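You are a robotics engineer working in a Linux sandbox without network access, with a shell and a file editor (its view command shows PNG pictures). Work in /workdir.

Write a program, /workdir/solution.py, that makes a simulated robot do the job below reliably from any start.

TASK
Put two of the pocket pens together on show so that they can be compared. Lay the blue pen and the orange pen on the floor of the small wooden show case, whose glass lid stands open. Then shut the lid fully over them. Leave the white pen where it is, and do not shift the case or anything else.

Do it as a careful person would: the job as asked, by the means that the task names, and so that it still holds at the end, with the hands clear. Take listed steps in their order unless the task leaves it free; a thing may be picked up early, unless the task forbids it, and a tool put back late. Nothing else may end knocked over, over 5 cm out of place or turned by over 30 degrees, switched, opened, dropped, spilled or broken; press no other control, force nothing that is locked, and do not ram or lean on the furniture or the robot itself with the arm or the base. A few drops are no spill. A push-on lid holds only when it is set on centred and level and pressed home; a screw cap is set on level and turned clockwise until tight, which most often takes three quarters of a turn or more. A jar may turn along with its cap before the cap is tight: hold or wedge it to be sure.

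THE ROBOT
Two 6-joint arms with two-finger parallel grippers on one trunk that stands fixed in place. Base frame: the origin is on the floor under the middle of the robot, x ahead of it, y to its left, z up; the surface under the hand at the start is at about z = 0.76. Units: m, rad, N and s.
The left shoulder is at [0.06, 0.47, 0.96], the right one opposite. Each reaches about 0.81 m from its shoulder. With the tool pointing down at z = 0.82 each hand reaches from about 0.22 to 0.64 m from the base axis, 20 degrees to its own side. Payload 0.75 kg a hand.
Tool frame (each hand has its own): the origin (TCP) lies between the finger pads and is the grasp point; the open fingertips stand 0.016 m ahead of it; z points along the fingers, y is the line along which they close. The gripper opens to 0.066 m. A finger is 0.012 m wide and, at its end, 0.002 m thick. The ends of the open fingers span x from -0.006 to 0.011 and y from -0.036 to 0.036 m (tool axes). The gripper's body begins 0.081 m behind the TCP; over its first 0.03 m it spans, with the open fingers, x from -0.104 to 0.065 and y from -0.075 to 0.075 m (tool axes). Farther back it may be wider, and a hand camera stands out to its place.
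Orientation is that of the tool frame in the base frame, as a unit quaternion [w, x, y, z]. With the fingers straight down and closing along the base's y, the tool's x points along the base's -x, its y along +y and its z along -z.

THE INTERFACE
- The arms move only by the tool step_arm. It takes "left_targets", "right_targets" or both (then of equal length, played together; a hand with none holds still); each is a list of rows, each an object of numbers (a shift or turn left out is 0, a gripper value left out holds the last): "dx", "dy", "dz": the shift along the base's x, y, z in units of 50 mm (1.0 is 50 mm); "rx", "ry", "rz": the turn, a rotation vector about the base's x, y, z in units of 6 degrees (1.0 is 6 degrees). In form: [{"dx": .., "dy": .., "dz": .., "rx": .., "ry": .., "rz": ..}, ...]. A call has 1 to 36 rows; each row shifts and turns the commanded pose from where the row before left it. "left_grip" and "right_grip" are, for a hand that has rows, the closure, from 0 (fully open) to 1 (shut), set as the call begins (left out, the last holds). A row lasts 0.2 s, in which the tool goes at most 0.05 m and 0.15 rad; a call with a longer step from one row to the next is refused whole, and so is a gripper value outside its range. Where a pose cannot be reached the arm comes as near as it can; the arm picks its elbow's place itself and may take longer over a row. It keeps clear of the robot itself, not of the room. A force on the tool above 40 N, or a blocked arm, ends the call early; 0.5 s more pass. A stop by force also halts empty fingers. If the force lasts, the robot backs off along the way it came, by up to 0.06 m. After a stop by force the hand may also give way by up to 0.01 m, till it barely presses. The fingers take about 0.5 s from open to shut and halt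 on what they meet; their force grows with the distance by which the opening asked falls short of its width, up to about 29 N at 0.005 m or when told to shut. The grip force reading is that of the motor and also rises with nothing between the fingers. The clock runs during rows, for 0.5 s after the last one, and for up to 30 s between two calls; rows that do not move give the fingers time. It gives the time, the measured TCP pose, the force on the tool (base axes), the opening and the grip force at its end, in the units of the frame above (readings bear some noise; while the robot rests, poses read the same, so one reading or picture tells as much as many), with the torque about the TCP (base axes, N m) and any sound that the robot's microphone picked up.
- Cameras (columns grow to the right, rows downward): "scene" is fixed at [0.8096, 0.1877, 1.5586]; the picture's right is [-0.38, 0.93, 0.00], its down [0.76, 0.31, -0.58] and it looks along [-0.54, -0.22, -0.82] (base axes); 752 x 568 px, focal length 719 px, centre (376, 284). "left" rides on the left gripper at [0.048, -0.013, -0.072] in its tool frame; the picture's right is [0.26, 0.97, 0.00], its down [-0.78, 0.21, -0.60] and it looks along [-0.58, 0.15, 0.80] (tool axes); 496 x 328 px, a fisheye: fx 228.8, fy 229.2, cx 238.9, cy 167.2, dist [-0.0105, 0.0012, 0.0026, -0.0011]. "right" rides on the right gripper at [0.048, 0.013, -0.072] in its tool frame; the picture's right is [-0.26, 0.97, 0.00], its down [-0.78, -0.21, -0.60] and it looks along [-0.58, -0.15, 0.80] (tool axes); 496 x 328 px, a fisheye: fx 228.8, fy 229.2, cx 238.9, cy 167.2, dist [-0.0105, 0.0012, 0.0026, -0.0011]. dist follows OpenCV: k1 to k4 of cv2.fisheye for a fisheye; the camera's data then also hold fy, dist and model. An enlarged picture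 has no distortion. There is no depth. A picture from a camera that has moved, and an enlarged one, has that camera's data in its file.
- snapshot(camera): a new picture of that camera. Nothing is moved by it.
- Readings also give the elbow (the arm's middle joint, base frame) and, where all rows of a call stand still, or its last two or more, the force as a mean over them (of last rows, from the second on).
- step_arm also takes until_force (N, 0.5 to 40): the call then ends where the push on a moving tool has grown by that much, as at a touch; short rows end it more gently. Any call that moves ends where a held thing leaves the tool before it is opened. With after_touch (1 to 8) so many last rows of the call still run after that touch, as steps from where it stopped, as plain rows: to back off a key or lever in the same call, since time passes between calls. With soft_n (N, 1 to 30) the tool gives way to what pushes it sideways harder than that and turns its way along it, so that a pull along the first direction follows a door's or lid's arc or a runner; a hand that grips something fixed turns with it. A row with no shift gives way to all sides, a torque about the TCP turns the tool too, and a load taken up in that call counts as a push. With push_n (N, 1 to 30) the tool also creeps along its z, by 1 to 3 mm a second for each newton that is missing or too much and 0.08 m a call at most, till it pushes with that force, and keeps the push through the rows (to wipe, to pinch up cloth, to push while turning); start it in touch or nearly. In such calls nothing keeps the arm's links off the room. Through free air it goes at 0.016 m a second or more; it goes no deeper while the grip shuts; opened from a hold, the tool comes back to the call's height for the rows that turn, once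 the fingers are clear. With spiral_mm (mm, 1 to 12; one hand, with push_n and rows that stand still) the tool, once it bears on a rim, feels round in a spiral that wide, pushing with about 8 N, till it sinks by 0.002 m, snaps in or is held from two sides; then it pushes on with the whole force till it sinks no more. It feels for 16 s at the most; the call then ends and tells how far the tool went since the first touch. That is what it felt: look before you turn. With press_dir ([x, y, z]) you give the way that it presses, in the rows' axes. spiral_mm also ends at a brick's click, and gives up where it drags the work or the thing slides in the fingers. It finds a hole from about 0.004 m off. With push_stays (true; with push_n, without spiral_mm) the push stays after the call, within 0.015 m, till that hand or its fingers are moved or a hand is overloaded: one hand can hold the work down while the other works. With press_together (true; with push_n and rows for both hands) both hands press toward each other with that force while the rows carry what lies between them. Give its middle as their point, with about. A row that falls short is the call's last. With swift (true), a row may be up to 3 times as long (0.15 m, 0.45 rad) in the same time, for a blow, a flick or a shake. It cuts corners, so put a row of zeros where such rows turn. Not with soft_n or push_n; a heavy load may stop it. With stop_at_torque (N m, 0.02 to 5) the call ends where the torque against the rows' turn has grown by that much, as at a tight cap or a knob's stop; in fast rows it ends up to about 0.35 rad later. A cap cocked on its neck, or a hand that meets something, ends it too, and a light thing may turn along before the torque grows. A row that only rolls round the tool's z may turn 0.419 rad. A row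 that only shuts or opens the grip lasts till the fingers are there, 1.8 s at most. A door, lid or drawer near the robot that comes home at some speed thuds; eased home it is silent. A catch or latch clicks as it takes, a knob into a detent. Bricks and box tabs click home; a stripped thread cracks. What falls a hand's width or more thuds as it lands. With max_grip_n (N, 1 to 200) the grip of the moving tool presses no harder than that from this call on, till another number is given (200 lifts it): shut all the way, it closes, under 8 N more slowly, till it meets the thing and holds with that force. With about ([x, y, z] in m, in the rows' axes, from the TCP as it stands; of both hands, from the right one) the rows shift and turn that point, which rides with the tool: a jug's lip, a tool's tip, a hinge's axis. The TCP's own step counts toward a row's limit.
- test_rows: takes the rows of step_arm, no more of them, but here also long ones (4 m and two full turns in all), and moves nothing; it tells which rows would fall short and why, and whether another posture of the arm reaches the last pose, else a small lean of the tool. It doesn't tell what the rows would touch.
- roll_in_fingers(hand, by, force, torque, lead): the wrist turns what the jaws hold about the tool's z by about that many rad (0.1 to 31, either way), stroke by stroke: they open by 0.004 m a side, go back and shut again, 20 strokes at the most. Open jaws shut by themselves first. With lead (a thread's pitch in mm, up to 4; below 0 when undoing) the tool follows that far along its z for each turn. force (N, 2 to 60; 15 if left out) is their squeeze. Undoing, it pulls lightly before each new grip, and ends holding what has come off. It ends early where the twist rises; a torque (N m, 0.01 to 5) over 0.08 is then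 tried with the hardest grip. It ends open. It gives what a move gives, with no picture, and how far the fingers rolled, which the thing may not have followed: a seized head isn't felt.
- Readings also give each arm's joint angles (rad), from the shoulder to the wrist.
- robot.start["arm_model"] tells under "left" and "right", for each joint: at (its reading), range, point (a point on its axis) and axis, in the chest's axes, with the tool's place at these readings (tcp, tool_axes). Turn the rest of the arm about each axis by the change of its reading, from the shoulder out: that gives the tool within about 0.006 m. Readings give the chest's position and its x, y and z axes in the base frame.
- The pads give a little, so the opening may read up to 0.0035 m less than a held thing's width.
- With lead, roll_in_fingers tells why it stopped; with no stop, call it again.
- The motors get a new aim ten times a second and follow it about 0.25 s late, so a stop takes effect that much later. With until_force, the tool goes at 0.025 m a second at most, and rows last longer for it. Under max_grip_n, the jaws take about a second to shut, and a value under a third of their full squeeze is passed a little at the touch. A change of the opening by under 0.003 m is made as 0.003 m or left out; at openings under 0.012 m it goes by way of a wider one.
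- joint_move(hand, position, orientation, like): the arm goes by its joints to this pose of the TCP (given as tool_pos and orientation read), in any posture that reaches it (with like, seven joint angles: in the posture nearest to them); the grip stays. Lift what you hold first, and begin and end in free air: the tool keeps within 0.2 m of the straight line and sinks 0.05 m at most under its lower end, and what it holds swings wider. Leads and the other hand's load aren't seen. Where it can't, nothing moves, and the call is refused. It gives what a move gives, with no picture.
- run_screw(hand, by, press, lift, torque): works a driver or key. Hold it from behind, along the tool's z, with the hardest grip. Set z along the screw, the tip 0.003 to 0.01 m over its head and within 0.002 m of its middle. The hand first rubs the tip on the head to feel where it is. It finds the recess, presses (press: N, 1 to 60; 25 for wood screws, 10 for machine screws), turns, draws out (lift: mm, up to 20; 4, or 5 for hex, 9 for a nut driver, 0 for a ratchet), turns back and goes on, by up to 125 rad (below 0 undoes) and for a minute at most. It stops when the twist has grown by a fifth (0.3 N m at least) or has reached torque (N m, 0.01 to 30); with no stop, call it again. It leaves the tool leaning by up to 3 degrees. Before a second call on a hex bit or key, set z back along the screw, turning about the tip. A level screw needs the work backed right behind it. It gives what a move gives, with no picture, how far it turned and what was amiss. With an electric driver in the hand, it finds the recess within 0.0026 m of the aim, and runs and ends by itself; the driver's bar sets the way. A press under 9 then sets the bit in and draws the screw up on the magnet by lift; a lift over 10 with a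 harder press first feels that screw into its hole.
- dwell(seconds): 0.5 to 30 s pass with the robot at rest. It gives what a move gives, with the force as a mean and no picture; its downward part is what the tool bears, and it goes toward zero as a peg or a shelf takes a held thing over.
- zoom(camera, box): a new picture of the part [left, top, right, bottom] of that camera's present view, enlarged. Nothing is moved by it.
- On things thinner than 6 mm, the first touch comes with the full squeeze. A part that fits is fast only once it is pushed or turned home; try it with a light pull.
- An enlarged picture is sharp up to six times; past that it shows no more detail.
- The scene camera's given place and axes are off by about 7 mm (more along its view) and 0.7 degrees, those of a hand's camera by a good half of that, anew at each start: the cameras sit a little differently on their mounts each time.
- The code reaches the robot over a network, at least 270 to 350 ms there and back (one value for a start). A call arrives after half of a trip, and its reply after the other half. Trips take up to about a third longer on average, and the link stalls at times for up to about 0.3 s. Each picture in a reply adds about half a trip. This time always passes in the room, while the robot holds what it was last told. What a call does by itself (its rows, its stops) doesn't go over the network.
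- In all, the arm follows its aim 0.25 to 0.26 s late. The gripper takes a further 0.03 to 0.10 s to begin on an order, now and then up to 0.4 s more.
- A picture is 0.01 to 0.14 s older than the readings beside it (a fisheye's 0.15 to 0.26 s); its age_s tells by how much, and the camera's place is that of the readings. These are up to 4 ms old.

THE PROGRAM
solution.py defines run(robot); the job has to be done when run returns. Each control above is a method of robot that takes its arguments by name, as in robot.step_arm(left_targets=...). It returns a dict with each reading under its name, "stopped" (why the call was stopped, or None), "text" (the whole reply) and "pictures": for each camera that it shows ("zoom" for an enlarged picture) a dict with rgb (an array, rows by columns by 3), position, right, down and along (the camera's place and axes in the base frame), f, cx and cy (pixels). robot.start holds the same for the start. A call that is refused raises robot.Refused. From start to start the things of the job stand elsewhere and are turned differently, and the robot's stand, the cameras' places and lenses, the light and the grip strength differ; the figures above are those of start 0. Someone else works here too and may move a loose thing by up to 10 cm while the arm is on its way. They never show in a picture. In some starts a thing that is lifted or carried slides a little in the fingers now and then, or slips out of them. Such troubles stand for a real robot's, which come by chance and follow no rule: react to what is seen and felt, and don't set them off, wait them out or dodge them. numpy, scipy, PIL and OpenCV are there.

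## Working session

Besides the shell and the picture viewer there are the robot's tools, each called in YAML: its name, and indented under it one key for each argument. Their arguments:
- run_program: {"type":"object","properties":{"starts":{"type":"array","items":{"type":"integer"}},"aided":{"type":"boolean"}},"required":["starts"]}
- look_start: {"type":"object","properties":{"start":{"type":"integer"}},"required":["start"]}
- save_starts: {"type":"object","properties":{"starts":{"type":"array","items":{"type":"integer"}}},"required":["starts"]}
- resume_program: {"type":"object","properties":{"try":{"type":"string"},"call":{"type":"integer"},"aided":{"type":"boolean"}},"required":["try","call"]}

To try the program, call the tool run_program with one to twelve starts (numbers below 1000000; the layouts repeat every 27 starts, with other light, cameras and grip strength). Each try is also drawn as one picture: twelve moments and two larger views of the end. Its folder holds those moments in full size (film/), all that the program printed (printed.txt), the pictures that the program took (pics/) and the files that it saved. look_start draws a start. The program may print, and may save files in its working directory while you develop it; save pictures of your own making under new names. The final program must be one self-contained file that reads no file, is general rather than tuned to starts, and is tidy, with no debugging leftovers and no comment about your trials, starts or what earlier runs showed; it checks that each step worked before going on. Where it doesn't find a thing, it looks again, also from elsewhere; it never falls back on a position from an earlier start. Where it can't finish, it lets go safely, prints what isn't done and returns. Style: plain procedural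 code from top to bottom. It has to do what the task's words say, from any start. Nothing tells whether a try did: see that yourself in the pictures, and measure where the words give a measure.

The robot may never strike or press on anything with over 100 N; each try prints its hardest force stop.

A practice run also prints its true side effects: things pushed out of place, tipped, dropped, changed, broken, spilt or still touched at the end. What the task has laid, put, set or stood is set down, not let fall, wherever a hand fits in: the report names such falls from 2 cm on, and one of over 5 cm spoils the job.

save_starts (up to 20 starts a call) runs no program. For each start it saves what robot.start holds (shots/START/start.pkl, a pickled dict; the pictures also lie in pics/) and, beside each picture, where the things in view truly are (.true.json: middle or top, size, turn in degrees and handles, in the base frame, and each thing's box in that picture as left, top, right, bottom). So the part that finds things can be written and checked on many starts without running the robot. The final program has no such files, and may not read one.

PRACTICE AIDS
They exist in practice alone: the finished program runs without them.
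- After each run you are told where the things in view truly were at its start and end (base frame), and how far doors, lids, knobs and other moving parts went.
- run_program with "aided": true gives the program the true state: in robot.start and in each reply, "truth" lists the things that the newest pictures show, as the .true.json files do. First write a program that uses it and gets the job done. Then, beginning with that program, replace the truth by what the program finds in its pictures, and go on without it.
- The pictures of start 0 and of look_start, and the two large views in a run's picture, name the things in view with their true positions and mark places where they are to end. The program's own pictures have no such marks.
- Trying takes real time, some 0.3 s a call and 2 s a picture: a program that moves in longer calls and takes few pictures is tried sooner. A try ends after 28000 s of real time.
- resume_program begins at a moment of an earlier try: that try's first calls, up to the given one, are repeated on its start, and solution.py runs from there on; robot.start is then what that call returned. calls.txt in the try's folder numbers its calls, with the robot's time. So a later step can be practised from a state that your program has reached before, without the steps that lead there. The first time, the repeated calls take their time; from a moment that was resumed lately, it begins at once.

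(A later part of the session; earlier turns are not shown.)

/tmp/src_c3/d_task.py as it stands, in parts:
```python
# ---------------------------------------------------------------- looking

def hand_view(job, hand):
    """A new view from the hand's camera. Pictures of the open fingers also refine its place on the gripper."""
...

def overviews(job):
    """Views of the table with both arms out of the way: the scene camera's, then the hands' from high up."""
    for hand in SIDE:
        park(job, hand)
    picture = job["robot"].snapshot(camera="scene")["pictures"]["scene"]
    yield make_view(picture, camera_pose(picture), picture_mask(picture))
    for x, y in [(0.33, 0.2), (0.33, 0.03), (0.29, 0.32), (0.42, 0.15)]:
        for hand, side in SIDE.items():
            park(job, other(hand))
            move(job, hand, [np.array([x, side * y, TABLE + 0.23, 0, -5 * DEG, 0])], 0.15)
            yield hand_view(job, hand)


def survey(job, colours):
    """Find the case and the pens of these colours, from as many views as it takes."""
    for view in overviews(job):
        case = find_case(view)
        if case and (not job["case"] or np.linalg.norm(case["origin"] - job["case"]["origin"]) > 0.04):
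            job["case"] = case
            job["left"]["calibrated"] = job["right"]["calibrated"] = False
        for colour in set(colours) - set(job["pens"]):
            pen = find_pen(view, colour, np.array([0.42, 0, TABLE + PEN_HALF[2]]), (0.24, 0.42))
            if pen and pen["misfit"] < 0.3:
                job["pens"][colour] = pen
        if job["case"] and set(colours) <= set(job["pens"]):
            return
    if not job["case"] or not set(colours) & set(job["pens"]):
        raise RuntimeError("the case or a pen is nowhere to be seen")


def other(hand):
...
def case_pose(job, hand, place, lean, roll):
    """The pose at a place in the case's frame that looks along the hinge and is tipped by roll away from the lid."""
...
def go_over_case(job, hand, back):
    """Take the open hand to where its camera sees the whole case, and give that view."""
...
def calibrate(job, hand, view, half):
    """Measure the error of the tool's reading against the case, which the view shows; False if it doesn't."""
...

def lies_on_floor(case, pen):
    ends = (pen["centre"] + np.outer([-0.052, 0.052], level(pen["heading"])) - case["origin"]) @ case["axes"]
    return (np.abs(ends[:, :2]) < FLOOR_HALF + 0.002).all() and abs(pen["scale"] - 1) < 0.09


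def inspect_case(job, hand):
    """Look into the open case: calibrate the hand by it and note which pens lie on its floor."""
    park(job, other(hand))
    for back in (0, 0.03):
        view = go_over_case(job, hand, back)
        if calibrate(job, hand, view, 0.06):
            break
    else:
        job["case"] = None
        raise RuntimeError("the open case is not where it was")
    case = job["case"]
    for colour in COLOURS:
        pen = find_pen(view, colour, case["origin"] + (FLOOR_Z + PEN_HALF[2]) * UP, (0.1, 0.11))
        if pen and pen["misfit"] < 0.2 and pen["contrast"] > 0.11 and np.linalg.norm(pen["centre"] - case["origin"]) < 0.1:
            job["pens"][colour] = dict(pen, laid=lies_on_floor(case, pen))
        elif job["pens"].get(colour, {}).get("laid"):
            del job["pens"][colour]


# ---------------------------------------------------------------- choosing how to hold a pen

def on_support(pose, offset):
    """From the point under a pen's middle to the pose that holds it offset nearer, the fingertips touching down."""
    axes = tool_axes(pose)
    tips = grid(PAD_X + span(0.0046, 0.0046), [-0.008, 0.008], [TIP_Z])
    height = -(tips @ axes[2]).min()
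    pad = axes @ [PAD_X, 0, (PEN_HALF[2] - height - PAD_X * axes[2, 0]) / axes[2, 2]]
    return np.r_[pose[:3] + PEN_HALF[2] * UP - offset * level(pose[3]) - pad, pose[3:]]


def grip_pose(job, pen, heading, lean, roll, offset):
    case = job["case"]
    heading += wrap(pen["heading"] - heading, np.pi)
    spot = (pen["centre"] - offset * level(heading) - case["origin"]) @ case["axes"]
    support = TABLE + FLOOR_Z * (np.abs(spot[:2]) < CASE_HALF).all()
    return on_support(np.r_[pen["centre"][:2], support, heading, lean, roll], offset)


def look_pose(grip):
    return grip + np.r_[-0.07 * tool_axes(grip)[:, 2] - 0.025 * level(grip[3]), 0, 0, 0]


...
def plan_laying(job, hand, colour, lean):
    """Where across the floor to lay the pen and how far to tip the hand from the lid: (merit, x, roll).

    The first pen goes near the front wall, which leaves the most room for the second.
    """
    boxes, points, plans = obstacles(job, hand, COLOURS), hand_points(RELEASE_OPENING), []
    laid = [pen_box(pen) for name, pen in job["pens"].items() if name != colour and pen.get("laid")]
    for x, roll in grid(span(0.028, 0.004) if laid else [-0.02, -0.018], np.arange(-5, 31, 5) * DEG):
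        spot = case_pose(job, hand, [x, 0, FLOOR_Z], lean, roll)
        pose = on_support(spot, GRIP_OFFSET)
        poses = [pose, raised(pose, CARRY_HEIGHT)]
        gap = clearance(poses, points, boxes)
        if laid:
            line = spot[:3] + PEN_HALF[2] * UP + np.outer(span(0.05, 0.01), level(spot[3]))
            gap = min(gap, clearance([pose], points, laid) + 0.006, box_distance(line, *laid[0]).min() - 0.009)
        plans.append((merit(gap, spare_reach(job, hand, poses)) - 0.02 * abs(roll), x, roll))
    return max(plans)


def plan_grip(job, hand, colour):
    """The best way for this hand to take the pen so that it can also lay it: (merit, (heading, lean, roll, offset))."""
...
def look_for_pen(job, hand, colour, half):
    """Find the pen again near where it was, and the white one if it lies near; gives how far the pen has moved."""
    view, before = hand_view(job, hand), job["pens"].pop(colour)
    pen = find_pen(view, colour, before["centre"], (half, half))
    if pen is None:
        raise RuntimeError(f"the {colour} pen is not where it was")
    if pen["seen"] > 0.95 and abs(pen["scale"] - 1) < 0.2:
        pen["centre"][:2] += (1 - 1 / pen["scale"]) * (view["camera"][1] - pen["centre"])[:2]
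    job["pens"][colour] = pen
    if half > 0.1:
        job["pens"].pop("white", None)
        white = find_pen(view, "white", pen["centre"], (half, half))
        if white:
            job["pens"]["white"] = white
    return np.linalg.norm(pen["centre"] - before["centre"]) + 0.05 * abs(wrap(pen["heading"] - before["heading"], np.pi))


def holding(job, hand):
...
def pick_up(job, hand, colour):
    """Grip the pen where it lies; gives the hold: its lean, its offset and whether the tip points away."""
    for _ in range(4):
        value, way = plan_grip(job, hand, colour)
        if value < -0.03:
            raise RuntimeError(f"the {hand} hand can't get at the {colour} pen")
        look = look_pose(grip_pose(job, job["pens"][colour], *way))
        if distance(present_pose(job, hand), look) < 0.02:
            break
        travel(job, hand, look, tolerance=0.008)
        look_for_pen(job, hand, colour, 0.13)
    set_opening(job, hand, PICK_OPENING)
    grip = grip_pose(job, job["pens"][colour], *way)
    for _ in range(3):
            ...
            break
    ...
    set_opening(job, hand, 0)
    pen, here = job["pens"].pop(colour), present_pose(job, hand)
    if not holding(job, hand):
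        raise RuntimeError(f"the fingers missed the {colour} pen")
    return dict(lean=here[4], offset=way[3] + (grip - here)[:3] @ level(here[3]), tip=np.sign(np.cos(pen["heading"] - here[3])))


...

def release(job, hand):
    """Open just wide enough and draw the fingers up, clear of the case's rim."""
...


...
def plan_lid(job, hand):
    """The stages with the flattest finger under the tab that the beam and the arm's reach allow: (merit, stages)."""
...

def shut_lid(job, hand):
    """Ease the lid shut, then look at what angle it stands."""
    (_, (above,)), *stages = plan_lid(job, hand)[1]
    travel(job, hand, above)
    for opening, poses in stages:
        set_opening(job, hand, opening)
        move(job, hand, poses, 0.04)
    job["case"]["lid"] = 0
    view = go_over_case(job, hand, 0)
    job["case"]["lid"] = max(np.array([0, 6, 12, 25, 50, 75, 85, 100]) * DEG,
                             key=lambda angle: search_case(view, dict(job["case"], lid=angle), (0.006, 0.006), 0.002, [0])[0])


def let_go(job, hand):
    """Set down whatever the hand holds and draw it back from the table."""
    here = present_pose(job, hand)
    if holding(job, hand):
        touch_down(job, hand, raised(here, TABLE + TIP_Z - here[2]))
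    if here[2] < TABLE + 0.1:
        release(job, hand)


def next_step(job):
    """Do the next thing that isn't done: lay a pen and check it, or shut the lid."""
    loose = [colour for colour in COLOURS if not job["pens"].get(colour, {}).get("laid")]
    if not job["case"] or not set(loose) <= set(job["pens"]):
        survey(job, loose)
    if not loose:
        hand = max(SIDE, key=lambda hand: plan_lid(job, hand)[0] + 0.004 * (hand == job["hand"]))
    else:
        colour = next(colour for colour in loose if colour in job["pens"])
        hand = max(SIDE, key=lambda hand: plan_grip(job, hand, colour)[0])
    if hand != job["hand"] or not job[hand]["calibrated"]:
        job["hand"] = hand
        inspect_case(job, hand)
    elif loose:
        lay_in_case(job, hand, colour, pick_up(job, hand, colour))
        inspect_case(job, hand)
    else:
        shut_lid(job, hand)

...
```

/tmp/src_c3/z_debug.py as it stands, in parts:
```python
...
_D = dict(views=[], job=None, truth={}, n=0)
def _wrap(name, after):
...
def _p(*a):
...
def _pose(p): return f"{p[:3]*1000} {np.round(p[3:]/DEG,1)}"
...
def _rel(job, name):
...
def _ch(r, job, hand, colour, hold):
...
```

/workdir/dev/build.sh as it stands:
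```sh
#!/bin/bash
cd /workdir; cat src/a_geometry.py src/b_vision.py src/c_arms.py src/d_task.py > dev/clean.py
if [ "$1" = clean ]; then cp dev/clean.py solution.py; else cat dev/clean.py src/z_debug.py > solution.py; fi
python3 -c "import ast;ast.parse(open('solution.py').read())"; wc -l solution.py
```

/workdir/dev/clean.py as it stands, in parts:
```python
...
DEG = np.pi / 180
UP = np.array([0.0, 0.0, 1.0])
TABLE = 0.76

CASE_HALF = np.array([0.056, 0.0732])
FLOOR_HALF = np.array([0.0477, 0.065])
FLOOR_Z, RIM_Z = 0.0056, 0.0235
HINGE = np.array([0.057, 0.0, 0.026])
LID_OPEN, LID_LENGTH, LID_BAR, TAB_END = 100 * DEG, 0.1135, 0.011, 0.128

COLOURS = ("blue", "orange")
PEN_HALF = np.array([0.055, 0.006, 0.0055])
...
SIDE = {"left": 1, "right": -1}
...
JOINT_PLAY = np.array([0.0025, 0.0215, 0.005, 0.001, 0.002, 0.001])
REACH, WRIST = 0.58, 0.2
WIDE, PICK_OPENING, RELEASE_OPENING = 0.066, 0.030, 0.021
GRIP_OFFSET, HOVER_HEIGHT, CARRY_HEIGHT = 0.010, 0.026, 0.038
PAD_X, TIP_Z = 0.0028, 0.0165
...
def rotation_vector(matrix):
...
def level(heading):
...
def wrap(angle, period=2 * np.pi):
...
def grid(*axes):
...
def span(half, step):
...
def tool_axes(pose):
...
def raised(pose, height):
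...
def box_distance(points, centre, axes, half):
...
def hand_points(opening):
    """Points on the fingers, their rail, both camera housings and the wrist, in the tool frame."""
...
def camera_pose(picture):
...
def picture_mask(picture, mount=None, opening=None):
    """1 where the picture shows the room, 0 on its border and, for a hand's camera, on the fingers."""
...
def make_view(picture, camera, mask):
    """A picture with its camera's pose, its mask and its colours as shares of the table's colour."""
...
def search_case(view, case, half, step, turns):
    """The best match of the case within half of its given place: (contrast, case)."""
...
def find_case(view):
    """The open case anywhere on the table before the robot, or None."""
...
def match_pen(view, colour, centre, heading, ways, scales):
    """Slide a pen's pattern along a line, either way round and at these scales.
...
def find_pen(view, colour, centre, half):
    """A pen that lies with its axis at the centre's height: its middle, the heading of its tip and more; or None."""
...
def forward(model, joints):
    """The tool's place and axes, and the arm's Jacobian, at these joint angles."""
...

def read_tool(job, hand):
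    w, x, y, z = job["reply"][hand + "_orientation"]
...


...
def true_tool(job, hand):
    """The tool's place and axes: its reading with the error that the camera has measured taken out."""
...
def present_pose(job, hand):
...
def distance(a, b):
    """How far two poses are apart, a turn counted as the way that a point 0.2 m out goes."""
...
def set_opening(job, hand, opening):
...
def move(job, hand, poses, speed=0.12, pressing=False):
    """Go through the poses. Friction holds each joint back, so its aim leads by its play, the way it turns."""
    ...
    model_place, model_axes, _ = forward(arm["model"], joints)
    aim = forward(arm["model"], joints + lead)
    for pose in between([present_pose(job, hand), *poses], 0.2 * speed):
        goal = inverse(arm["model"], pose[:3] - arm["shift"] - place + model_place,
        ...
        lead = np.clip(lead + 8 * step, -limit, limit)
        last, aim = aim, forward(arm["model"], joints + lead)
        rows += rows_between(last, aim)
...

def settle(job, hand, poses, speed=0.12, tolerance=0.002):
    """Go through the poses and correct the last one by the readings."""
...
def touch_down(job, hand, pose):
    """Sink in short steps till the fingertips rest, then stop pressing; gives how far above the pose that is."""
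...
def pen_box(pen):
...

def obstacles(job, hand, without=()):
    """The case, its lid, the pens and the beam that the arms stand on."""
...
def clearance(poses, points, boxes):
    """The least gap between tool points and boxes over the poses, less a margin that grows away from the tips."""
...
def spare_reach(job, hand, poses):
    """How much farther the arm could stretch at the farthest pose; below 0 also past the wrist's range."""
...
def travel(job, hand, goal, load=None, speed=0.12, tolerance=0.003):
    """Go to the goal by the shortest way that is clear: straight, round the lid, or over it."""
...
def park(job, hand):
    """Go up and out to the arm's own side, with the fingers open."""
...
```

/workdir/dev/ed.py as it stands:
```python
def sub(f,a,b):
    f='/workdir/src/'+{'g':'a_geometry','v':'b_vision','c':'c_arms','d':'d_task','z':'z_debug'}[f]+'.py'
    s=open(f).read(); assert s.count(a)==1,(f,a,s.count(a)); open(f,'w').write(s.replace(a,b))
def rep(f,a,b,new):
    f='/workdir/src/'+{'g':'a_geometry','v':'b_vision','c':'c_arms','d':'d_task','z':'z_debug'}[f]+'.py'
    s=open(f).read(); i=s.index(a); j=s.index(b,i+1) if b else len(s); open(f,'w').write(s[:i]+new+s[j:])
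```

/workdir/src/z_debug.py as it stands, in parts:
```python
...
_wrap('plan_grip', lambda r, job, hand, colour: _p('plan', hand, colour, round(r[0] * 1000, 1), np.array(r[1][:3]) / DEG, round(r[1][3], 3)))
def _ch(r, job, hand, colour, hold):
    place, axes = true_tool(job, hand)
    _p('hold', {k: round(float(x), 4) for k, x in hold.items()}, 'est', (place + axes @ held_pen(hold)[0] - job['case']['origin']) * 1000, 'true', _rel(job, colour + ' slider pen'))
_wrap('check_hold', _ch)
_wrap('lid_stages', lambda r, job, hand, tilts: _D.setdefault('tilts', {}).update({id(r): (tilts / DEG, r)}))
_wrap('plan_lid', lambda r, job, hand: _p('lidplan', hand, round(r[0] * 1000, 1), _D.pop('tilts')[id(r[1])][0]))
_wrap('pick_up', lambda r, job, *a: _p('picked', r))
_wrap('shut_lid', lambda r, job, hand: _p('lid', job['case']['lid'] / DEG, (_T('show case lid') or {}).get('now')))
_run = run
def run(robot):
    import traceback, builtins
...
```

```bash
cd /workdir; python3 - <<'E'
import sys; sys.path.insert(0,'dev')
from ed import *
sub('g',"REACH, WRIST = 0.58, 0.2\n","REACH, WRIST, SAG = 0.58, 0.2, 0.055\n")
sub('c','''def read_tool(job, hand):''','''def aim_for(model, joints):
    """The place and axes to command for these joint angles; the farther out the arm is, the more it sags."""
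    place, axes, jacobian = forward(model, joints)
    return place - SAG * jacobian[2, 1] * UP, axes


def read_tool(job, hand):''')
sub('c','''    aim = forward(arm["model"], joints + lead)
''','''    aim = aim_for(arm["model"], joints + lead)
''')
sub('c','''last, aim = aim, forward(arm["model"], joints + lead)''','''last, aim = aim, aim_for(arm["model"], joints + lead)''')
sub('c','''def obstacles(job, hand, without=()):''','''def pen_line(centre, heading):
    return centre + np.outer(span(0.052, 0.013), level(heading))


def support(job, place):
    """The height of what lies under a place: the case's floor or the table."""
    spot = (place - job["case"]["origin"]) @ job["case"]["axes"]
    return TABLE + FLOOR_Z * (np.abs(spot[:2]) < CASE_HALF).all()


def obstacles(job, hand, without=()):''')

rep('d','def overviews(job):','    for x, y in [(0.33, 0.2)','''def scene_view(job):
    picture = job["robot"].snapshot(camera="scene")["pictures"]["scene"]
    return make_view(picture, camera_pose(picture), picture_mask(picture))


def overviews(job):
    """Views of the table with both arms out of the way: the scene camera's, then the hands' from high up."""
    for hand in SIDE:
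        park(job, hand)
    yield scene_view(job)
''')
rep('d','def survey(job, colours):','        for colour in set(colours)','''def set_case(job, case):
    job["case"] = case
    job["left"]["calibrated"] = job["right"]["calibrated"] = False


def watch_case(job):
    """Make sure that the case hasn't been moved, if the scene camera can see it past the arm."""
    case, before = find_case(scene_view(job)), job["case"]
    if case and (np.linalg.norm(case["origin"] - before["origin"]) > 0.02
                 or abs(rotation_vector(case["axes"] @ before["axes"].T)[2]) > 6 * DEG):
        set_case(job, case)
        raise RuntimeError("the case has been moved")


def survey(job, colours):
    """Find the case and the pens of these colours, from as many views as it takes."""
    for view in overviews(job):
        if not job["case"]:
            set_case(job, find_case(view))
''')
rep('d','def lies_on_floor(case, pen):','# ------','''def lies_on_floor(case, pen):
    line = (pen_line(pen["centre"], pen["heading"]) - case["origin"]) @ case["axes"]
    return (np.abs(line[:, :2]) < FLOOR_HALF + 0.002).all() and abs(pen["scale"] - 1) < 0.07


def loose_colours(job):
    return [colour for colour in COLOURS if not job["pens"].get(colour, {}).get("laid")]


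def inspect_case(job, hand):
    """Look into the open case: calibrate the hand by it and note which pens lie well on its floor."""
    park(job, other(hand))
    watch_case(job)
    for back in (0, 0.03):
        view = go_over_case(job, hand, back)
        if calibrate(job, hand, view, 0.06):
            break
    else:
        set_case(job, None)
        raise RuntimeError("the open case is not where it was")
    case, pens = job["case"], job["pens"]
    for colour in COLOURS:
        pen = find_pen(view, colour, case["origin"] + (FLOOR_Z + PEN_HALF[2]) * UP, (0.1, 0.11))
        if pen and pen["misfit"] < 0.2 and pen["contrast"] > 0.11 and np.linalg.norm(pen["centre"] - case["origin"]) < 0.1:
            pens[colour] = dict(pen, laid=lies_on_floor(case, pen))
        elif colour not in loose_colours(job):
            del pens[colour]
    loose = loose_colours(job)
    laid = sorted((pens[colour] for colour in COLOURS if colour not in loose), key=lambda pen: -pen["scale"])
    if len(laid) == 2:
        laid[0]["laid"] = box_distance(pen_line(laid[0]["centre"], laid[0]["heading"]), *pen_box(laid[1])).min() > 0.001
    elif laid:
        laid[0]["laid"] = plan_laying(job, hand, loose[0], 15 * DEG)[0] > -0.015


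''')
rep('d','def grip_pose(job','def look_pose','''def grip_pose(job, pen, heading, lean, roll, offset):
    heading += wrap(pen["heading"] - heading, np.pi)
    height = support(job, pen["centre"] - offset * level(heading))
    return on_support(np.r_[pen["centre"][:2], height, heading, lean, roll], offset)


''')
sub('d','''            line = spot[:3] + PEN_HALF[2] * UP + np.outer(span(0.05, 0.01), level(spot[3]))
''','''            line = pen_line(spot[:3] + PEN_HALF[2] * UP, spot[3])
''')
sub('d','''    pen = find_pen(view, colour, before["centre"], (half, half))
''','''    pen = find_pen(view, colour, np.r_[before["centre"][:2], support(job, before["centre"]) + PEN_HALF[2]], (half, half))
''')
sub('d','''    """Grip the pen where it lies; gives the hold: its lean, its offset and whether the tip points away."""''','''    """Grip the pen where it lies and note the hold: its pose, its offset and whether the tip points away."""''')
rep('d','''    if not holding(job, hand):
        raise RuntimeError(f"the fingers missed''','def release(job','''    if not 0.008 < job["reply"][hand + "_opening"] < 0.017:
        raise RuntimeError(f"the fingers missed the {colour} pen")
    job[hand]["hold"] = dict(pose=here, offset=way[3] + (grip - here)[:3] @ level(here[3]),
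                             tip=np.sign(np.cos(pen["heading"] - here[3])))


def held_pen(hold):
    """The held pen's middle and the way of its far end, in the tool frame."""
    pose = on_support(np.array([0, 0, 0, 0, hold["pose"][4], 0]), hold["offset"])
    axes = tool_axes(pose)
    return (PEN_HALF[2] * UP - pose[:3]) @ axes, axes[0]


def load_points(hold):
    middle, far = held_pen(hold)
    return middle + np.outer(span(0.07, 0.01), far)


def check_hold(job, hand, colour):
    """Make sure that the pen is still held, and measure how far along it the fingers are."""
    if not holding(job, hand):
        raise RuntimeError(f"the {colour} pen has slipped out")
    hold, (place, axes) = job[hand]["hold"], true_tool(job, hand)
    middle, far = held_pen(hold)
    centre, heading = place + axes @ middle, np.arctan2(axes[1] @ far, axes[0] @ far)
    pen = match_pen(hand_view(job, hand), colour, centre + 0.004 * UP, heading, [hold["tip"]], [1])
    hold["offset"] += (pen["centre"] - centre) @ level(heading)


def lay_in_case(job, hand, colour):
    """Carry the held pen low over the table into the case, set it on the floor and let go."""
    hold = job[hand]["hold"]
    settle(job, hand, [raised(hold["pose"], CARRY_HEIGHT + TABLE - support(job, hold["pose"][:3]))], 0.05, 0.003)
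    watch_case(job)
    check_hold(job, hand, colour)
    _, x, roll = plan_laying(job, hand, colour, hold["pose"][4])
    spot = case_pose(job, hand, [x, 0, FLOOR_Z], hold["pose"][4], roll)
    for _ in range(4):
        pose = on_support(spot, hold["offset"])
        travel(job, hand, raised(pose, CARRY_HEIGHT - FLOOR_Z), load_points(hold), 0.08, 0.002)
        watch_case(job)
        check_hold(job, hand, colour)
        if distance(pose, on_support(spot, hold["offset"])) < 0.003:
            break
    if touch_down(job, hand, on_support(spot, hold["offset"])) > 0.008:
        raise RuntimeError("the hand came down on something in the case")
    del job[hand]["hold"]
    release(job, hand)


''')
rep('d','def shut_lid(job, hand):',None,'''def shut_lid(job, hand):
    """Ease the lid shut, then look at what angle it stands."""
    (_, (above,)), *stages = plan_lid(job, hand)[1]
    travel(job, hand, above)
    watch_case(job)
    try:
        for opening, poses in stages:
            set_opening(job, hand, opening)
            move(job, hand, poses, 0.04)
    except RuntimeError as trouble:
        print("Letting go of the lid:", trouble)
        set_opening(job, hand, WIDE)
        release(job, hand)
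    job["case"]["lid"] = LID_ANGLES[1]
    view = go_over_case(job, hand, 0)
    job["case"]["lid"] = max(LID_ANGLES, key=lambda angle: search_case(view, dict(job["case"], lid=angle),
                                                                       (0.006, 0.006), 0.002, [0])[0])


def carry_back(job, hand, hold):
    """Take the held pen over the free spot of the table that is nearest to where it was picked up."""
    here, load = present_pose(job, hand), load_points(hold)
    settle(job, hand, [raised(here, hold["pose"][2] + CARRY_HEIGHT - here[2])], 0.05, 0.003)
    points, boxes = np.r_[hand_points(RELEASE_OPENING), load], obstacles(job, hand)
    for x, y in sorted(grid(span(0.12, 0.03), span(0.12, 0.03)), key=np.linalg.norm):
        pose = hold["pose"] + [x, y, 0, 0, 0, 0]
        if clearance([pose], points, boxes) > 0.005 and spare_reach(job, hand, [pose]) > 0:
            return travel(job, hand, raised(pose, CARRY_HEIGHT), load, 0.08)


def let_go(job, hand):
    """Set down whatever the hand holds and draw it back from the table."""
    hold = job[hand].pop("hold", None)
    if holding(job, hand):
        if hold:
            carry_back(job, hand, hold)
        here = present_pose(job, hand)
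        touch_down(job, hand, raised(here, TABLE + TIP_Z - here[2]))
    if present_pose(job, hand)[2] < TABLE + 0.09:
        release(job, hand)


def next_step(job):
    """Do the next thing that isn't done: lay a pen and check it, or shut the lid."""
    loose = loose_colours(job)
    if not job["case"] or not set(loose) <= set(job["pens"]):
        survey(job, loose)
    if not loose:
        hand = max(SIDE, key=lambda hand: plan_lid(job, hand)[0] + 0.004 * (hand == job["hand"]))
    else:
        colour = max((colour for colour in loose if colour in job["pens"]),
                     key=lambda colour: support(job, job["pens"][colour]["centre"]))
        hand = max(SIDE, key=lambda hand: plan_grip(job, hand, colour)[0])
    if hand != job["hand"] or not job[hand]["calibrated"]:
        job["hand"] = hand
        inspect_case(job, hand)
    elif loose:
        pick_up(job, hand, colour)
        lay_in_case(job, hand, colour)
        inspect_case(job, hand)
    else:
        shut_lid(job, hand)


def run(robot):
    job = dict(robot=robot, reply=robot.start, case=None, pens={}, hand=None)
    for hand in SIDE:
        picture, (place, axes) = robot.start["pictures"][hand], read_tool(job, hand)
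        camera = camera_pose(picture)
        mount = axes.T @ camera[0], axes.T @ (camera[1] - place)
        job[hand] = dict(model=dict(robot.start["arm_model"][hand], chest=np.array(robot.start["chest position"])),
                         lead=np.zeros(6), shift=np.zeros(3), turn=np.eye(3), calibrated=False,
                         given_mount=mount, mount=mount, mount_points=20, brightest=picture["rgb"])
    for step in range(MOST_STEPS + 3):
        try:
            for hand in SIDE:
                let_go(job, hand)
            if step >= MOST_STEPS or (job["case"] and job["case"]["lid"] < 60 * DEG):
                for hand in SIDE:
                    park(job, hand)
                break
            next_step(job)
        except (RuntimeError, ValueError, robot.Refused) as trouble:
            print("Trying again:", trouble)
            job["hand"] = None
    undone = [f"the {colour} pen is not on the case's floor" for colour in loose_colours(job)]
    if not job["case"] or job["case"]["lid"] > 0:
        undone.append("the lid is not shut")
    print("Not done: " + "; ".join(undone) if undone else "Both pens lie in the case and its lid is shut.")
''')
sub('g','''0.011, 0.128
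''','''0.011, 0.128
LID_ANGLES = np.array([0, 6, 12, 25, 50, 75, 85, 100]) * DEG
''')
sub('g','''TABLE = 0.76
''','''TABLE = 0.76
MOST_STEPS = 26
''')
rep('z','def _ch(r','_wrap(\'check_hold\'','''def _ch(r, job, hand, colour):
    place, axes = true_tool(job, hand); hold = job[hand]['hold']
    _p('hold', round(hold['offset'] * 1000, 1), hold['tip'], 'est', (place + axes @ held_pen(hold)[0] - job['case']['origin']) * 1000, 'true', _rel(job, colour + ' slider pen'))
''')
sub('z',"_p('picked', r))","_p('picked', _pose(job[a[0]]['hold']['pose'])))")
sub('z',"_run = run\n","""def _fc(c, view):
    job = _D['job']; b = job.get('case')
    _p('case', c and (c['origin'] * 1000).round(1), c and b and ((c['origin'] - b['origin']) * 1000, round(rotation_vector(c['axes'] @ b['axes'].T)[2] / DEG, 1)))
_wrap('find_case', _fc)
_run = run
""")
E
dev/build.sh; python3 -m pyflakes dev/clean.py; sed -n '/^def pick_up/,/^def held_pen/p' src/d_task.py
```

```text
1166 solution.py
def pick_up(job, hand, colour):
    """Grip the pen where it lies and note the hold: its pose, its offset and whether the tip points away."""
    for _ in range(4):
        value, way = plan_grip(job, hand, colour)
        if value < -0.03:
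            raise RuntimeError(f"the {hand} hand can't get at the {colour} pen")
        look = look_pose(grip_pose(job, job["pens"][colour], *way))
        if distance(present_pose(job, hand), look) < 0.02:
            break
        travel(job, hand, look, tolerance=0.008)
        look_for_pen(job, hand, colour, 0.13)
    set_opening(job, hand, PICK_OPENING)
    grip = grip_pose(job, job["pens"][colour], *way)
    for _ in range(3):
        travel(job, hand, raised(grip, HOVER_HEIGHT), speed=0.08, tolerance=0.002)
        if look_for_pen(job, hand, colour, 0.04) > 0.025:
            raise RuntimeError(f"the {colour} pen has moved")
        grip = grip_pose(job, job["pens"][colour], *way)
        if distance(raised(grip, HOVER_HEIGHT), present_pose(job, hand)) < 0.008:
            break
    if touch_down(job, hand, grip) > 0.016:
        raise RuntimeError(f"the fingers came down on something beside the {colour} pen")
    set_opening(job, hand, 0)
    pen, here = job["pens"].pop(colour), present_pose(job, hand)
    if not 0.008 < job["reply"][hand + "_opening"] < 0.017:
        raise RuntimeError(f"the fingers missed the {colour} pen")
    job[hand]["hold"] = dict(pose=here, offset=way[3] + (grip - here)[:3] @ level(here[3]),
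                             tip=np.sign(np.cos(pen["heading"] - here[3])))
def held_pen(hold):
python3.13: No module named pyflakes
```

run_program:
  starts: [24,5,9,10,12,14]
  aided: true

```text
start 24: the program ran to its end; ended at 175 s after 95 calls; force stops 0; side effects: none; picture: runs/011_start24/film.png
truly, at the start (base frame, m): blue slider pen middle [0.452, 0.137, 0.765], turned 91.0 degrees; show case floor top [0.33, 0.032, 0.766], turned -90.0 degrees; orange slider pen middle [0.372, -0.103, 0.765], turned 27.0 degrees; show case lid middle [0.401, 0.032, 0.843], turned to 100.0 degrees (shut 0.0, open 100.0); show case middle [0.33, 0.032, 0.773], turned -90.0 degrees; blue pen thumb slider middle [0.452, 0.147, 0.772], slid to 0.0 (shut 0.0, open 0.008); white pen thumb slider middle [0.338, 0.272, 0.772], slid to 0.0 (shut 0.0, open 0.008); white slider pen middle [0.328, 0.272, 0.765], turned 0.0 degrees; orange pen thumb slider middle [0.381, -0.098, 0.772], slid to 0.0 (shut 0.0, open 0.008); tare key middle [0.526, 0.266, 0.777], slid to -0.0 (shut 0.0, open 0.002); scale power key middle [0.53, 0.334, 0.777], slid to -0.0 (shut 0.0, open 0.002); pocket scale middle [0.572, 0.298, 0.769], turned -93.0 degrees; check weight middle [0.595, 0.39, 0.772], turned -90.0 degrees
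truly, at the end (base frame, m): blue slider pen middle [0.315, 0.028, 0.771], turned 90.0 degrees; show case floor top [0.332, 0.032, 0.766], turned -90.0 degrees; orange slider pen middle [0.356, 0.034, 0.771], turned 87.0 degrees; show case lid middle [0.331, 0.032, 0.79], turned to -0.0 degrees (shut 0.0, open 100.0); white pen thumb slider middle [0.338, 0.272, 0.772], slid to 0.0 (shut 0.0, open 0.008); white slider pen middle [0.328, 0.272, 0.765], turned 0.0 degrees; scale power key middle [0.53, 0.334, 0.777], slid to -0.0 (shut 0.0, open 0.002); tare key middle [0.526, 0.266, 0.777], slid to -0.0 (shut 0.0, open 0.002); steel carabiner middle [0.519, -0.479, 0.767], turned -82.0 degrees; capsule cap middle [0.52, -0.547, 0.802], turned -90.0 degrees; pill capsule middle [0.52, -0.547, 0.782], turned -90.0 degrees; pocket scale middle [0.572, 0.298, 0.769], turned -93.0 degrees; felt tray middle [0.565, -0.532, 0.768], turned -90.0 degrees; orange pen thumb slider middle [0.356, 0.044, 0.778], slid to 0.0 (shut 0.0, open 0.008); blue pen thumb slider middle [0.315, 0.038, 0.778], slid to 0.0 (shut 0.0, open 0.008); show case middle [0.332, 0.032, 0.773], turned -90.0 degrees
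truly, parts that move: show case lid turns from 0 (shut) to 100 (open) degrees: 100 at the start, -0 to 100 on the way, -0 at the end; blue pen thumb slider slides from 0 (shut) to 8 (open) mm: 0 at the start, 0 to 0 on the way, 0 at the end; white pen thumb slider slides from 0 (shut) to 8 (open) mm: 0 at the start, 0 to 0 on the way, 0 at the end; orange pen thumb slider slides from 0 (shut) to 8 (open) mm: 0 at the start, 0 to 0 on the way, 0 at the end; tare key slides from 0 (shut) to 2 (open) mm: -0 at the start, -0 to -0 on the way, -0 at the end; scale power key slides from 0 (shut) to 2 (open) mm: -0 at the start, -0 to -0 on the way, -0 at the end; contact arm turns from 0 (shut) to 78 (open) degrees: -0 at the start, -0 to -0 on the way, -0 at the end; lifting lever turns from 0 (shut) to 38 (open) degrees: -0 at the start, -0 to -0 on the way, -0 at the end
Both pens lie in the case and its lid is shut.

start 5: the program ran to its end; ended at 152 s after 87 calls; force stops 0; side effects: none; picture: runs/011_start5/film.png
truly, at the start (base frame, m): blue slider pen middle [0.48, 0.142, 0.765], turned -114.0 degrees; show case floor top [0.38, -0.051, 0.766], turned -90.0 degrees; orange slider pen middle [0.345, -0.189, 0.765], turned -34.0 degrees; show case lid middle [0.451, -0.051, 0.843], turned to 100.0 degrees (shut 0.0, open 100.0); orange pen thumb slider middle [0.354, -0.195, 0.772], slid to 0.0 (shut 0.0, open 0.008); white pen thumb slider middle [0.388, 0.189, 0.772], slid to 0.0 (shut 0.0, open 0.008); white slider pen middle [0.378, 0.189, 0.765], turned 0.0 degrees; blue pen thumb slider middle [0.476, 0.132, 0.772], slid to 0.0 (shut 0.0, open 0.008); show case middle [0.38, -0.051, 0.773], turned -90.0 degrees; carabiner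 gate middle [0.556, -0.38, 0.767], turned to -0.0 degrees (shut 0.0, open 32.0); capsule cap middle [0.57, -0.447, 0.802], turned -90.0 degrees; steel carabiner middle [0.569, -0.379, 0.767], turned -82.0 degrees; pill capsule middle [0.57, -0.447, 0.782], turned -90.0 degrees; felt tray middle [0.615, -0.432, 0.768], turned -90.0 degrees; yellow fob light middle [0.567, -0.489, 0.768], turned -29.0 degrees; fob light button middle [0.576, -0.494, 0.773], slid to -0.0 (shut 0.0, open 0.002)
truly, at the end (base frame, m): blue slider pen middle [0.362, -0.053, 0.771], turned -90.0 degrees; show case floor top [0.379, -0.051, 0.766], turned -90.0 degrees; orange slider pen middle [0.41, -0.054, 0.771], turned -90.0 degrees; show case lid middle [0.379, -0.051, 0.79], turned to -0.0 degrees (shut 0.0, open 100.0); white pen thumb slider middle [0.388, 0.189, 0.772], slid to 0.0 (shut 0.0, open 0.008); white slider pen middle [0.378, 0.189, 0.765], turned 0.0 degrees; capsule cap middle [0.57, -0.447, 0.802], turned -90.0 degrees; carabiner gate middle [0.556, -0.38, 0.767], turned to -0.0 degrees (shut 0.0, open 32.0); pill capsule middle [0.57, -0.447, 0.782], turned -90.0 degrees; steel carabiner middle [0.569, -0.379, 0.767], turned -82.0 degrees; yellow fob light middle [0.567, -0.489, 0.768], turned -29.0 degrees; felt tray middle [0.615, -0.432, 0.768], turned -90.0 degrees; blue pen thumb slider middle [0.362, -0.064, 0.778], slid to 0.0 (shut 0.0, open 0.008); orange pen thumb slider middle [0.41, -0.064, 0.778], slid to 0.0 (shut 0.0, open 0.008); show case middle [0.379, -0.051, 0.773], turned -90.0 degrees; brass whistle middle [0.64, -0.5, 0.769], turned -6.0 degrees
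truly, parts that move: show case lid turns from 0 (shut) to 100 (open) degrees: 100 at the start, -0 to 100 on the way, -0 at the end; orange pen thumb slider slides from 0 (shut) to 8 (open) mm: 0 at the start, 0 to 0 on the way, 0 at the end; white pen thumb slider slides from 0 (shut) to 8 (open) mm: 0 at the start, 0 to 0 on the way, 0 at the end; blue pen thumb slider slides from 0 (shut) to 8 (open) mm: 0 at the start, 0 to 0 on the way, 0 at the end; carabiner gate turns from 0 (shut) to 32 (open) degrees: -0 at the start, -0 to -0 on the way, -0 at the end; fob light button slides from 0 (shut) to 2 (open) mm: -0 at the start, -0 to -0 on the way, -0 at the end; tare key slides from 0 (shut) to 2 (open) mm: -0 at the start, -0 to -0 on the way, -0 at the end
Both pens lie in the case and its lid is shut.

start 9: the program ran to its end; ended at 238 s after 132 calls; force stops 0; side effects: none; picture: runs/011_start9/film.png
truly, at the start (base frame, m): blue slider pen middle [0.36, 0.206, 0.765], turned -68.0 degrees; show case floor top [0.38, 0.066, 0.766], turned -90.0 degrees; orange slider pen middle [0.353, -0.148, 0.765], turned 49.0 degrees; show case lid middle [0.451, 0.066, 0.843], turned to 100.0 degrees (shut 0.0, open 100.0); orange pen thumb slider middle [0.359, -0.14, 0.772], slid to 0.0 (shut 0.0, open 0.008); blue pen thumb slider middle [0.364, 0.196, 0.772], slid to 0.0 (shut 0.0, open 0.008); show case middle [0.38, 0.066, 0.773], turned -90.0 degrees; white pen thumb slider middle [0.388, 0.306, 0.772], slid to 0.0 (shut 0.0, open 0.008); white slider pen middle [0.378, 0.306, 0.765], turned 0.0 degrees; carabiner gate middle [0.556, -0.23, 0.767], turned to -0.0 degrees (shut 0.0, open 32.0); steel carabiner middle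 [0.569, -0.229, 0.767], turned -82.0 degrees; capsule cap middle [0.57, -0.297, 0.802], turned -90.0 degrees; pill capsule middle [0.57, -0.297, 0.782], turned -90.0 degrees; felt tray middle [0.615, -0.282, 0.768], turned -90.0 degrees; yellow fob light middle [0.567, -0.339, 0.768], turned -29.0 degrees; fob light button middle [0.576, -0.344, 0.773], slid to -0.0 (shut 0.0, open 0.002)
truly, at the end (base frame, m): blue slider pen middle [0.372, 0.066, 0.771], turned -91.0 degrees; show case floor top [0.38, 0.067, 0.766], turned -90.0 degrees; orange slider pen middle [0.402, 0.078, 0.771], turned 92.0 degrees; show case lid middle [0.379, 0.067, 0.79], turned to -0.0 degrees (shut 0.0, open 100.0); white pen thumb slider middle [0.388, 0.306, 0.772], slid to 0.0 (shut 0.0, open 0.008); white slider pen middle [0.378, 0.306, 0.765], turned 0.0 degrees; capsule cap middle [0.57, -0.297, 0.802], turned -90.0 degrees; pill capsule middle [0.57, -0.297, 0.782], turned -90.0 degrees; yellow fob light middle [0.567, -0.339, 0.768], turned -29.0 degrees; orange pen thumb slider middle [0.401, 0.088, 0.778], slid to 0.0 (shut 0.0, open 0.008); steel carabiner middle [0.569, -0.229, 0.767], turned -82.0 degrees; test pad middle [0.612, -0.468, 0.764], turned -93.0 degrees; show case middle [0.38, 0.067, 0.773], turned -90.0 degrees; blue pen thumb slider middle [0.372, 0.055, 0.778], slid to 0.0 (shut 0.0, open 0.008); felt tray middle [0.615, -0.282, 0.768], turned -90.0 degrees; brass whistle middle [0.64, -0.35, 0.769], turned -6.0 degrees
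truly, parts that move: show case lid turns from 0 (shut) to 100 (open) degrees: 100 at the start, -0 to 100 on the way, -0 at the end; orange pen thumb slider slides from 0 (shut) to 8 (open) mm: 0 at the start, 0 to 0 on the way, 0 at the end; blue pen thumb slider slides from 0 (shut) to 8 (open) mm: 0 at the start, 0 to 0 on the way, 0 at the end; white pen thumb slider slides from 0 (shut) to 8 (open) mm: 0 at the start, 0 to 0 on the way, 0 at the end; carabiner gate turns from 0 (shut) to 32 (open) degrees: -0 at the start, -0 to -0 on the way, -0 at the end; fob light button slides from 0 (shut) to 2 (open) mm: -0 at the start, -0 to -0 on the way, -0 at the end
Both pens lie in the case and its lid is shut.

start 10: the program ran to its end; ended at 153 s after 86 calls; force stops 0; side effects: none; picture: runs/011_start10/film.png
truly, at the start (base frame, m): blue slider pen middle [0.313, 0.161, 0.765], turned -10.0 degrees; show case floor top [0.38, 0.024, 0.766], turned -90.0 degrees; orange slider pen middle [0.473, -0.147, 0.765], turned -57.0 degrees; show case lid middle [0.451, 0.024, 0.843], turned to 100.0 degrees (shut 0.0, open 100.0); blue pen thumb slider middle [0.323, 0.16, 0.772], slid to 0.0 (shut 0.0, open 0.008); white pen thumb slider middle [0.388, 0.264, 0.772], slid to 0.0 (shut 0.0, open 0.008); white slider pen middle [0.378, 0.264, 0.765], turned 0.0 degrees; show case middle [0.38, 0.024, 0.773], turned -90.0 degrees; orange pen thumb slider middle [0.479, -0.156, 0.772], slid to 0.0 (shut 0.0, open 0.008); pocket scale middle [0.622, 0.248, 0.769], turned -93.0 degrees
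truly, at the end (base frame, m): blue slider pen middle [0.364, 0.026, 0.771], turned -91.0 degrees; show case floor top [0.38, 0.024, 0.766], turned -90.0 degrees; orange slider pen middle [0.396, 0.035, 0.771], turned -88.0 degrees; show case lid middle [0.379, 0.024, 0.79], turned to -0.0 degrees (shut 0.0, open 100.0); white pen thumb slider middle [0.388, 0.264, 0.772], slid to 0.0 (shut 0.0, open 0.008); white slider pen middle [0.378, 0.264, 0.765], turned 0.0 degrees; tare key middle [0.576, 0.216, 0.777], slid to -0.0 (shut 0.0, open 0.002); steel carabiner middle [0.569, -0.529, 0.767], turned -82.0 degrees; capsule cap middle [0.57, -0.597, 0.802], turned -90.0 degrees; pocket scale middle [0.622, 0.248, 0.769], turned -93.0 degrees; pill capsule middle [0.57, -0.597, 0.782], turned -90.0 degrees; blue pen thumb slider middle [0.369, 0.016, 0.775], slid to 0.0 (shut 0.0, open 0.008); orange pen thumb slider middle [0.391, 0.025, 0.775], slid to 0.0 (shut 0.0, open 0.008); show case middle [0.38, 0.024, 0.773], turned -90.0 degrees
truly, parts that move: show case lid turns from 0 (shut) to 100 (open) degrees: 100 at the start, -0 to 100 on the way, -0 at the end; blue pen thumb slider slides from 0 (shut) to 8 (open) mm: 0 at the start, 0 to 0 on the way, 0 at the end; white pen thumb slider slides from 0 (shut) to 8 (open) mm: 0 at the start, 0 to 0 on the way, 0 at the end; orange pen thumb slider slides from 0 (shut) to 8 (open) mm: 0 at the start, 0 to 0 on the way, 0 at the end; tare key slides from 0 (shut) to 2 (open) mm: -0 at the start, -0 to -0 on the way, -0 at the end; caliper slider slides from 0 (shut) to 150 (open) mm: -0 at the start, -0 to -0 on the way, -0 at the end; lifting lever turns from 0 (shut) to 38 (open) degrees: -0 at the start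, -0 to -0 on the way, -0 at the end
Both pens lie in the case and its lid is shut.

start 12: the program ran to its end; ended at 177 s after 94 calls; force stops 0; side effects: none; picture: runs/011_start12/film.png
truly, at the start (base frame, m): blue slider pen middle [0.482, 0.216, 0.765], turned -129.0 degrees; show case floor top [0.445, 0.05, 0.766], turned -90.0 degrees; orange slider pen middle [0.358, -0.158, 0.765], turned -54.0 degrees; show case lid middle [0.516, 0.05, 0.843], turned to 100.0 degrees (shut 0.0, open 100.0); orange pen thumb slider middle [0.364, -0.167, 0.772], slid to 0.0 (shut 0.0, open 0.008); show case middle [0.445, 0.05, 0.773], turned -90.0 degrees; blue pen thumb slider middle [0.476, 0.208, 0.772], slid to 0.0 (shut 0.0, open 0.008); white slider pen middle [0.443, 0.29, 0.765], turned 0.0 degrees; white pen thumb slider middle [0.453, 0.29, 0.772], slid to 0.0 (shut 0.0, open 0.008); carabiner gate middle [0.556, -0.33, 0.767], turned to -0.0 degrees (shut 0.0, open 32.0); steel carabiner middle [0.569, -0.329, 0.767], turned -82.0 degrees; capsule cap middle [0.57, -0.397, 0.802], turned -90.0 degrees
truly, at the end (base frame, m): blue slider pen middle [0.436, 0.052, 0.771], turned -91.0 degrees; show case floor top [0.456, 0.052, 0.766], turned -91.0 degrees; orange slider pen middle [0.49, 0.058, 0.772], turned -90.0 degrees; show case lid middle [0.455, 0.052, 0.79], turned to -0.0 degrees (shut 0.0, open 100.0); white slider pen middle [0.443, 0.29, 0.765], turned 0.0 degrees; white pen thumb slider middle [0.453, 0.29, 0.772], slid to 0.0 (shut 0.0, open 0.008); capsule cap middle [0.57, -0.397, 0.802], turned -90.0 degrees; pill capsule middle [0.57, -0.397, 0.782], turned -90.0 degrees; carabiner gate middle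 [0.556, -0.33, 0.767], turned to -0.0 degrees (shut 0.0, open 32.0); steel carabiner middle [0.569, -0.329, 0.767], turned -82.0 degrees; yellow fob light middle [0.567, -0.439, 0.768], turned -29.0 degrees; felt tray middle [0.615, -0.382, 0.768], turned -90.0 degrees; pocket scale middle [0.622, 0.448, 0.769], turned -93.0 degrees; brass whistle middle [0.64, -0.449, 0.769], turned -6.0 degrees; blue pen thumb slider middle [0.436, 0.041, 0.778], slid to 0.0 (shut 0.0, open 0.008); show case middle [0.456, 0.052, 0.773], turned -91.0 degrees
truly, parts that move: show case lid turns from 0 (shut) to 100 (open) degrees: 100 at the start, -0 to 100 on the way, -0 at the end; orange pen thumb slider slides from 0 (shut) to 8 (open) mm: 0 at the start, 0 to 0 on the way, 0 at the end; blue pen thumb slider slides from 0 (shut) to 8 (open) mm: 0 at the start, 0 to 0 on the way, 0 at the end; white pen thumb slider slides from 0 (shut) to 8 (open) mm: 0 at the start, 0 to 0 on the way, 0 at the end; carabiner gate turns from 0 (shut) to 32 (open) degrees: -0 at the start, -0 to -0 on the way, -0 at the end; tare key slides from 0 (shut) to 2 (open) mm: -0 at the start, -0 to -0 on the way, -0 at the end; scale power key slides from 0 (shut) to 2 (open) mm: -0 at the start, -0 to -0 on the way, -0 at the end; lifting lever turns from 0 (shut) to 38 (open) degrees: -0 at the start, -0 to -0 on the way, -0 at the end
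Both pens lie in the case and its lid is shut.

start 14: the program ran to its end; ended at 241 s after 126 calls; force stops 0; side effects: none; picture: runs/011_start14/film.png
truly, at the start (base frame, m): blue slider pen middle [0.33, 0.184, 0.765], turned 160.0 degrees; show case floor top [0.434, 0.05, 0.766], turned -90.0 degrees; orange slider pen middle [0.314, -0.095, 0.765], turned -5.0 degrees; show case lid middle [0.505, 0.05, 0.843], turned to 100.0 degrees (shut 0.0, open 100.0); orange pen thumb slider middle [0.324, -0.096, 0.772], slid to 0.0 (shut 0.0, open 0.008); blue pen thumb slider middle [0.32, 0.188, 0.772], slid to 0.0 (shut 0.0, open 0.008); show case middle [0.434, 0.05, 0.773], turned -90.0 degrees; white pen thumb slider middle [0.442, 0.29, 0.772], slid to 0.0 (shut 0.0, open 0.008); white slider pen middle [0.432, 0.29, 0.765], turned 0.0 degrees; carabiner gate middle [0.556, -0.33, 0.767], turned to -0.0 degrees (shut 0.0, open 32.0); steel carabiner middle [0.569, -0.329, 0.767], turned -82.0 degrees
truly, at the end (base frame, m): blue slider pen middle [0.414, 0.049, 0.771], turned 89.0 degrees; show case floor top [0.434, 0.05, 0.766], turned -90.0 degrees; orange slider pen middle [0.464, 0.05, 0.772], turned 89.0 degrees; show case lid middle [0.433, 0.05, 0.79], turned to -0.0 degrees (shut 0.0, open 100.0); white pen thumb slider middle [0.442, 0.29, 0.772], slid to 0.0 (shut 0.0, open 0.008); white slider pen middle [0.432, 0.29, 0.765], turned 0.0 degrees; capsule cap middle [0.57, -0.397, 0.802], turned -90.0 degrees; pill capsule middle [0.57, -0.397, 0.782], turned -90.0 degrees; carabiner gate middle [0.556, -0.33, 0.767], turned to -0.0 degrees (shut 0.0, open 32.0); steel carabiner middle [0.569, -0.329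, 0.767], turned -82.0 degrees; yellow fob light middle [0.567, -0.439, 0.768], turned -29.0 degrees; felt tray middle [0.615, -0.382, 0.768], turned -90.0 degrees; blue pen thumb slider middle [0.415, 0.059, 0.778], slid to 0.0 (shut 0.0, open 0.008); show case middle [0.434, 0.05, 0.773], turned -90.0 degrees; brass whistle middle [0.64, -0.45, 0.769], turned -6.0 degrees; test pad middle [0.612, -0.568, 0.764], turned -93.0 degrees
truly, parts that move: show case lid turns from 0 (shut) to 100 (open) degrees: 100 at the start, -0 to 100 on the way, -0 at the end; orange pen thumb slider slides from 0 (shut) to 8 (open) mm: 0 at the start, 0 to 0 on the way, 0 at the end; blue pen thumb slider slides from 0 (shut) to 8 (open) mm: 0 at the start, 0 to 0 on the way, 0 at the end; white pen thumb slider slides from 0 (shut) to 8 (open) mm: 0 at the start, 0 to 0 on the way, 0 at the end; carabiner gate turns from 0 (shut) to 32 (open) degrees: -0 at the start, -0 to -0 on the way, -0 at the end; tare key slides from 0 (shut) to 2 (open) mm: -0 at the start, -0 to -0 on the way, -0 at the end; scale power key slides from 0 (shut) to 2 (open) mm: -0 at the start, -0 to -0 on the way, -0 at the end; fob light button slides from 0 (shut) to 2 (open) mm: -0 at the start, -0 to -0 on the way, -0 at the end
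Trying again: the hand came down on something in the case
Both pens lie in the case and its lid is shut.
```

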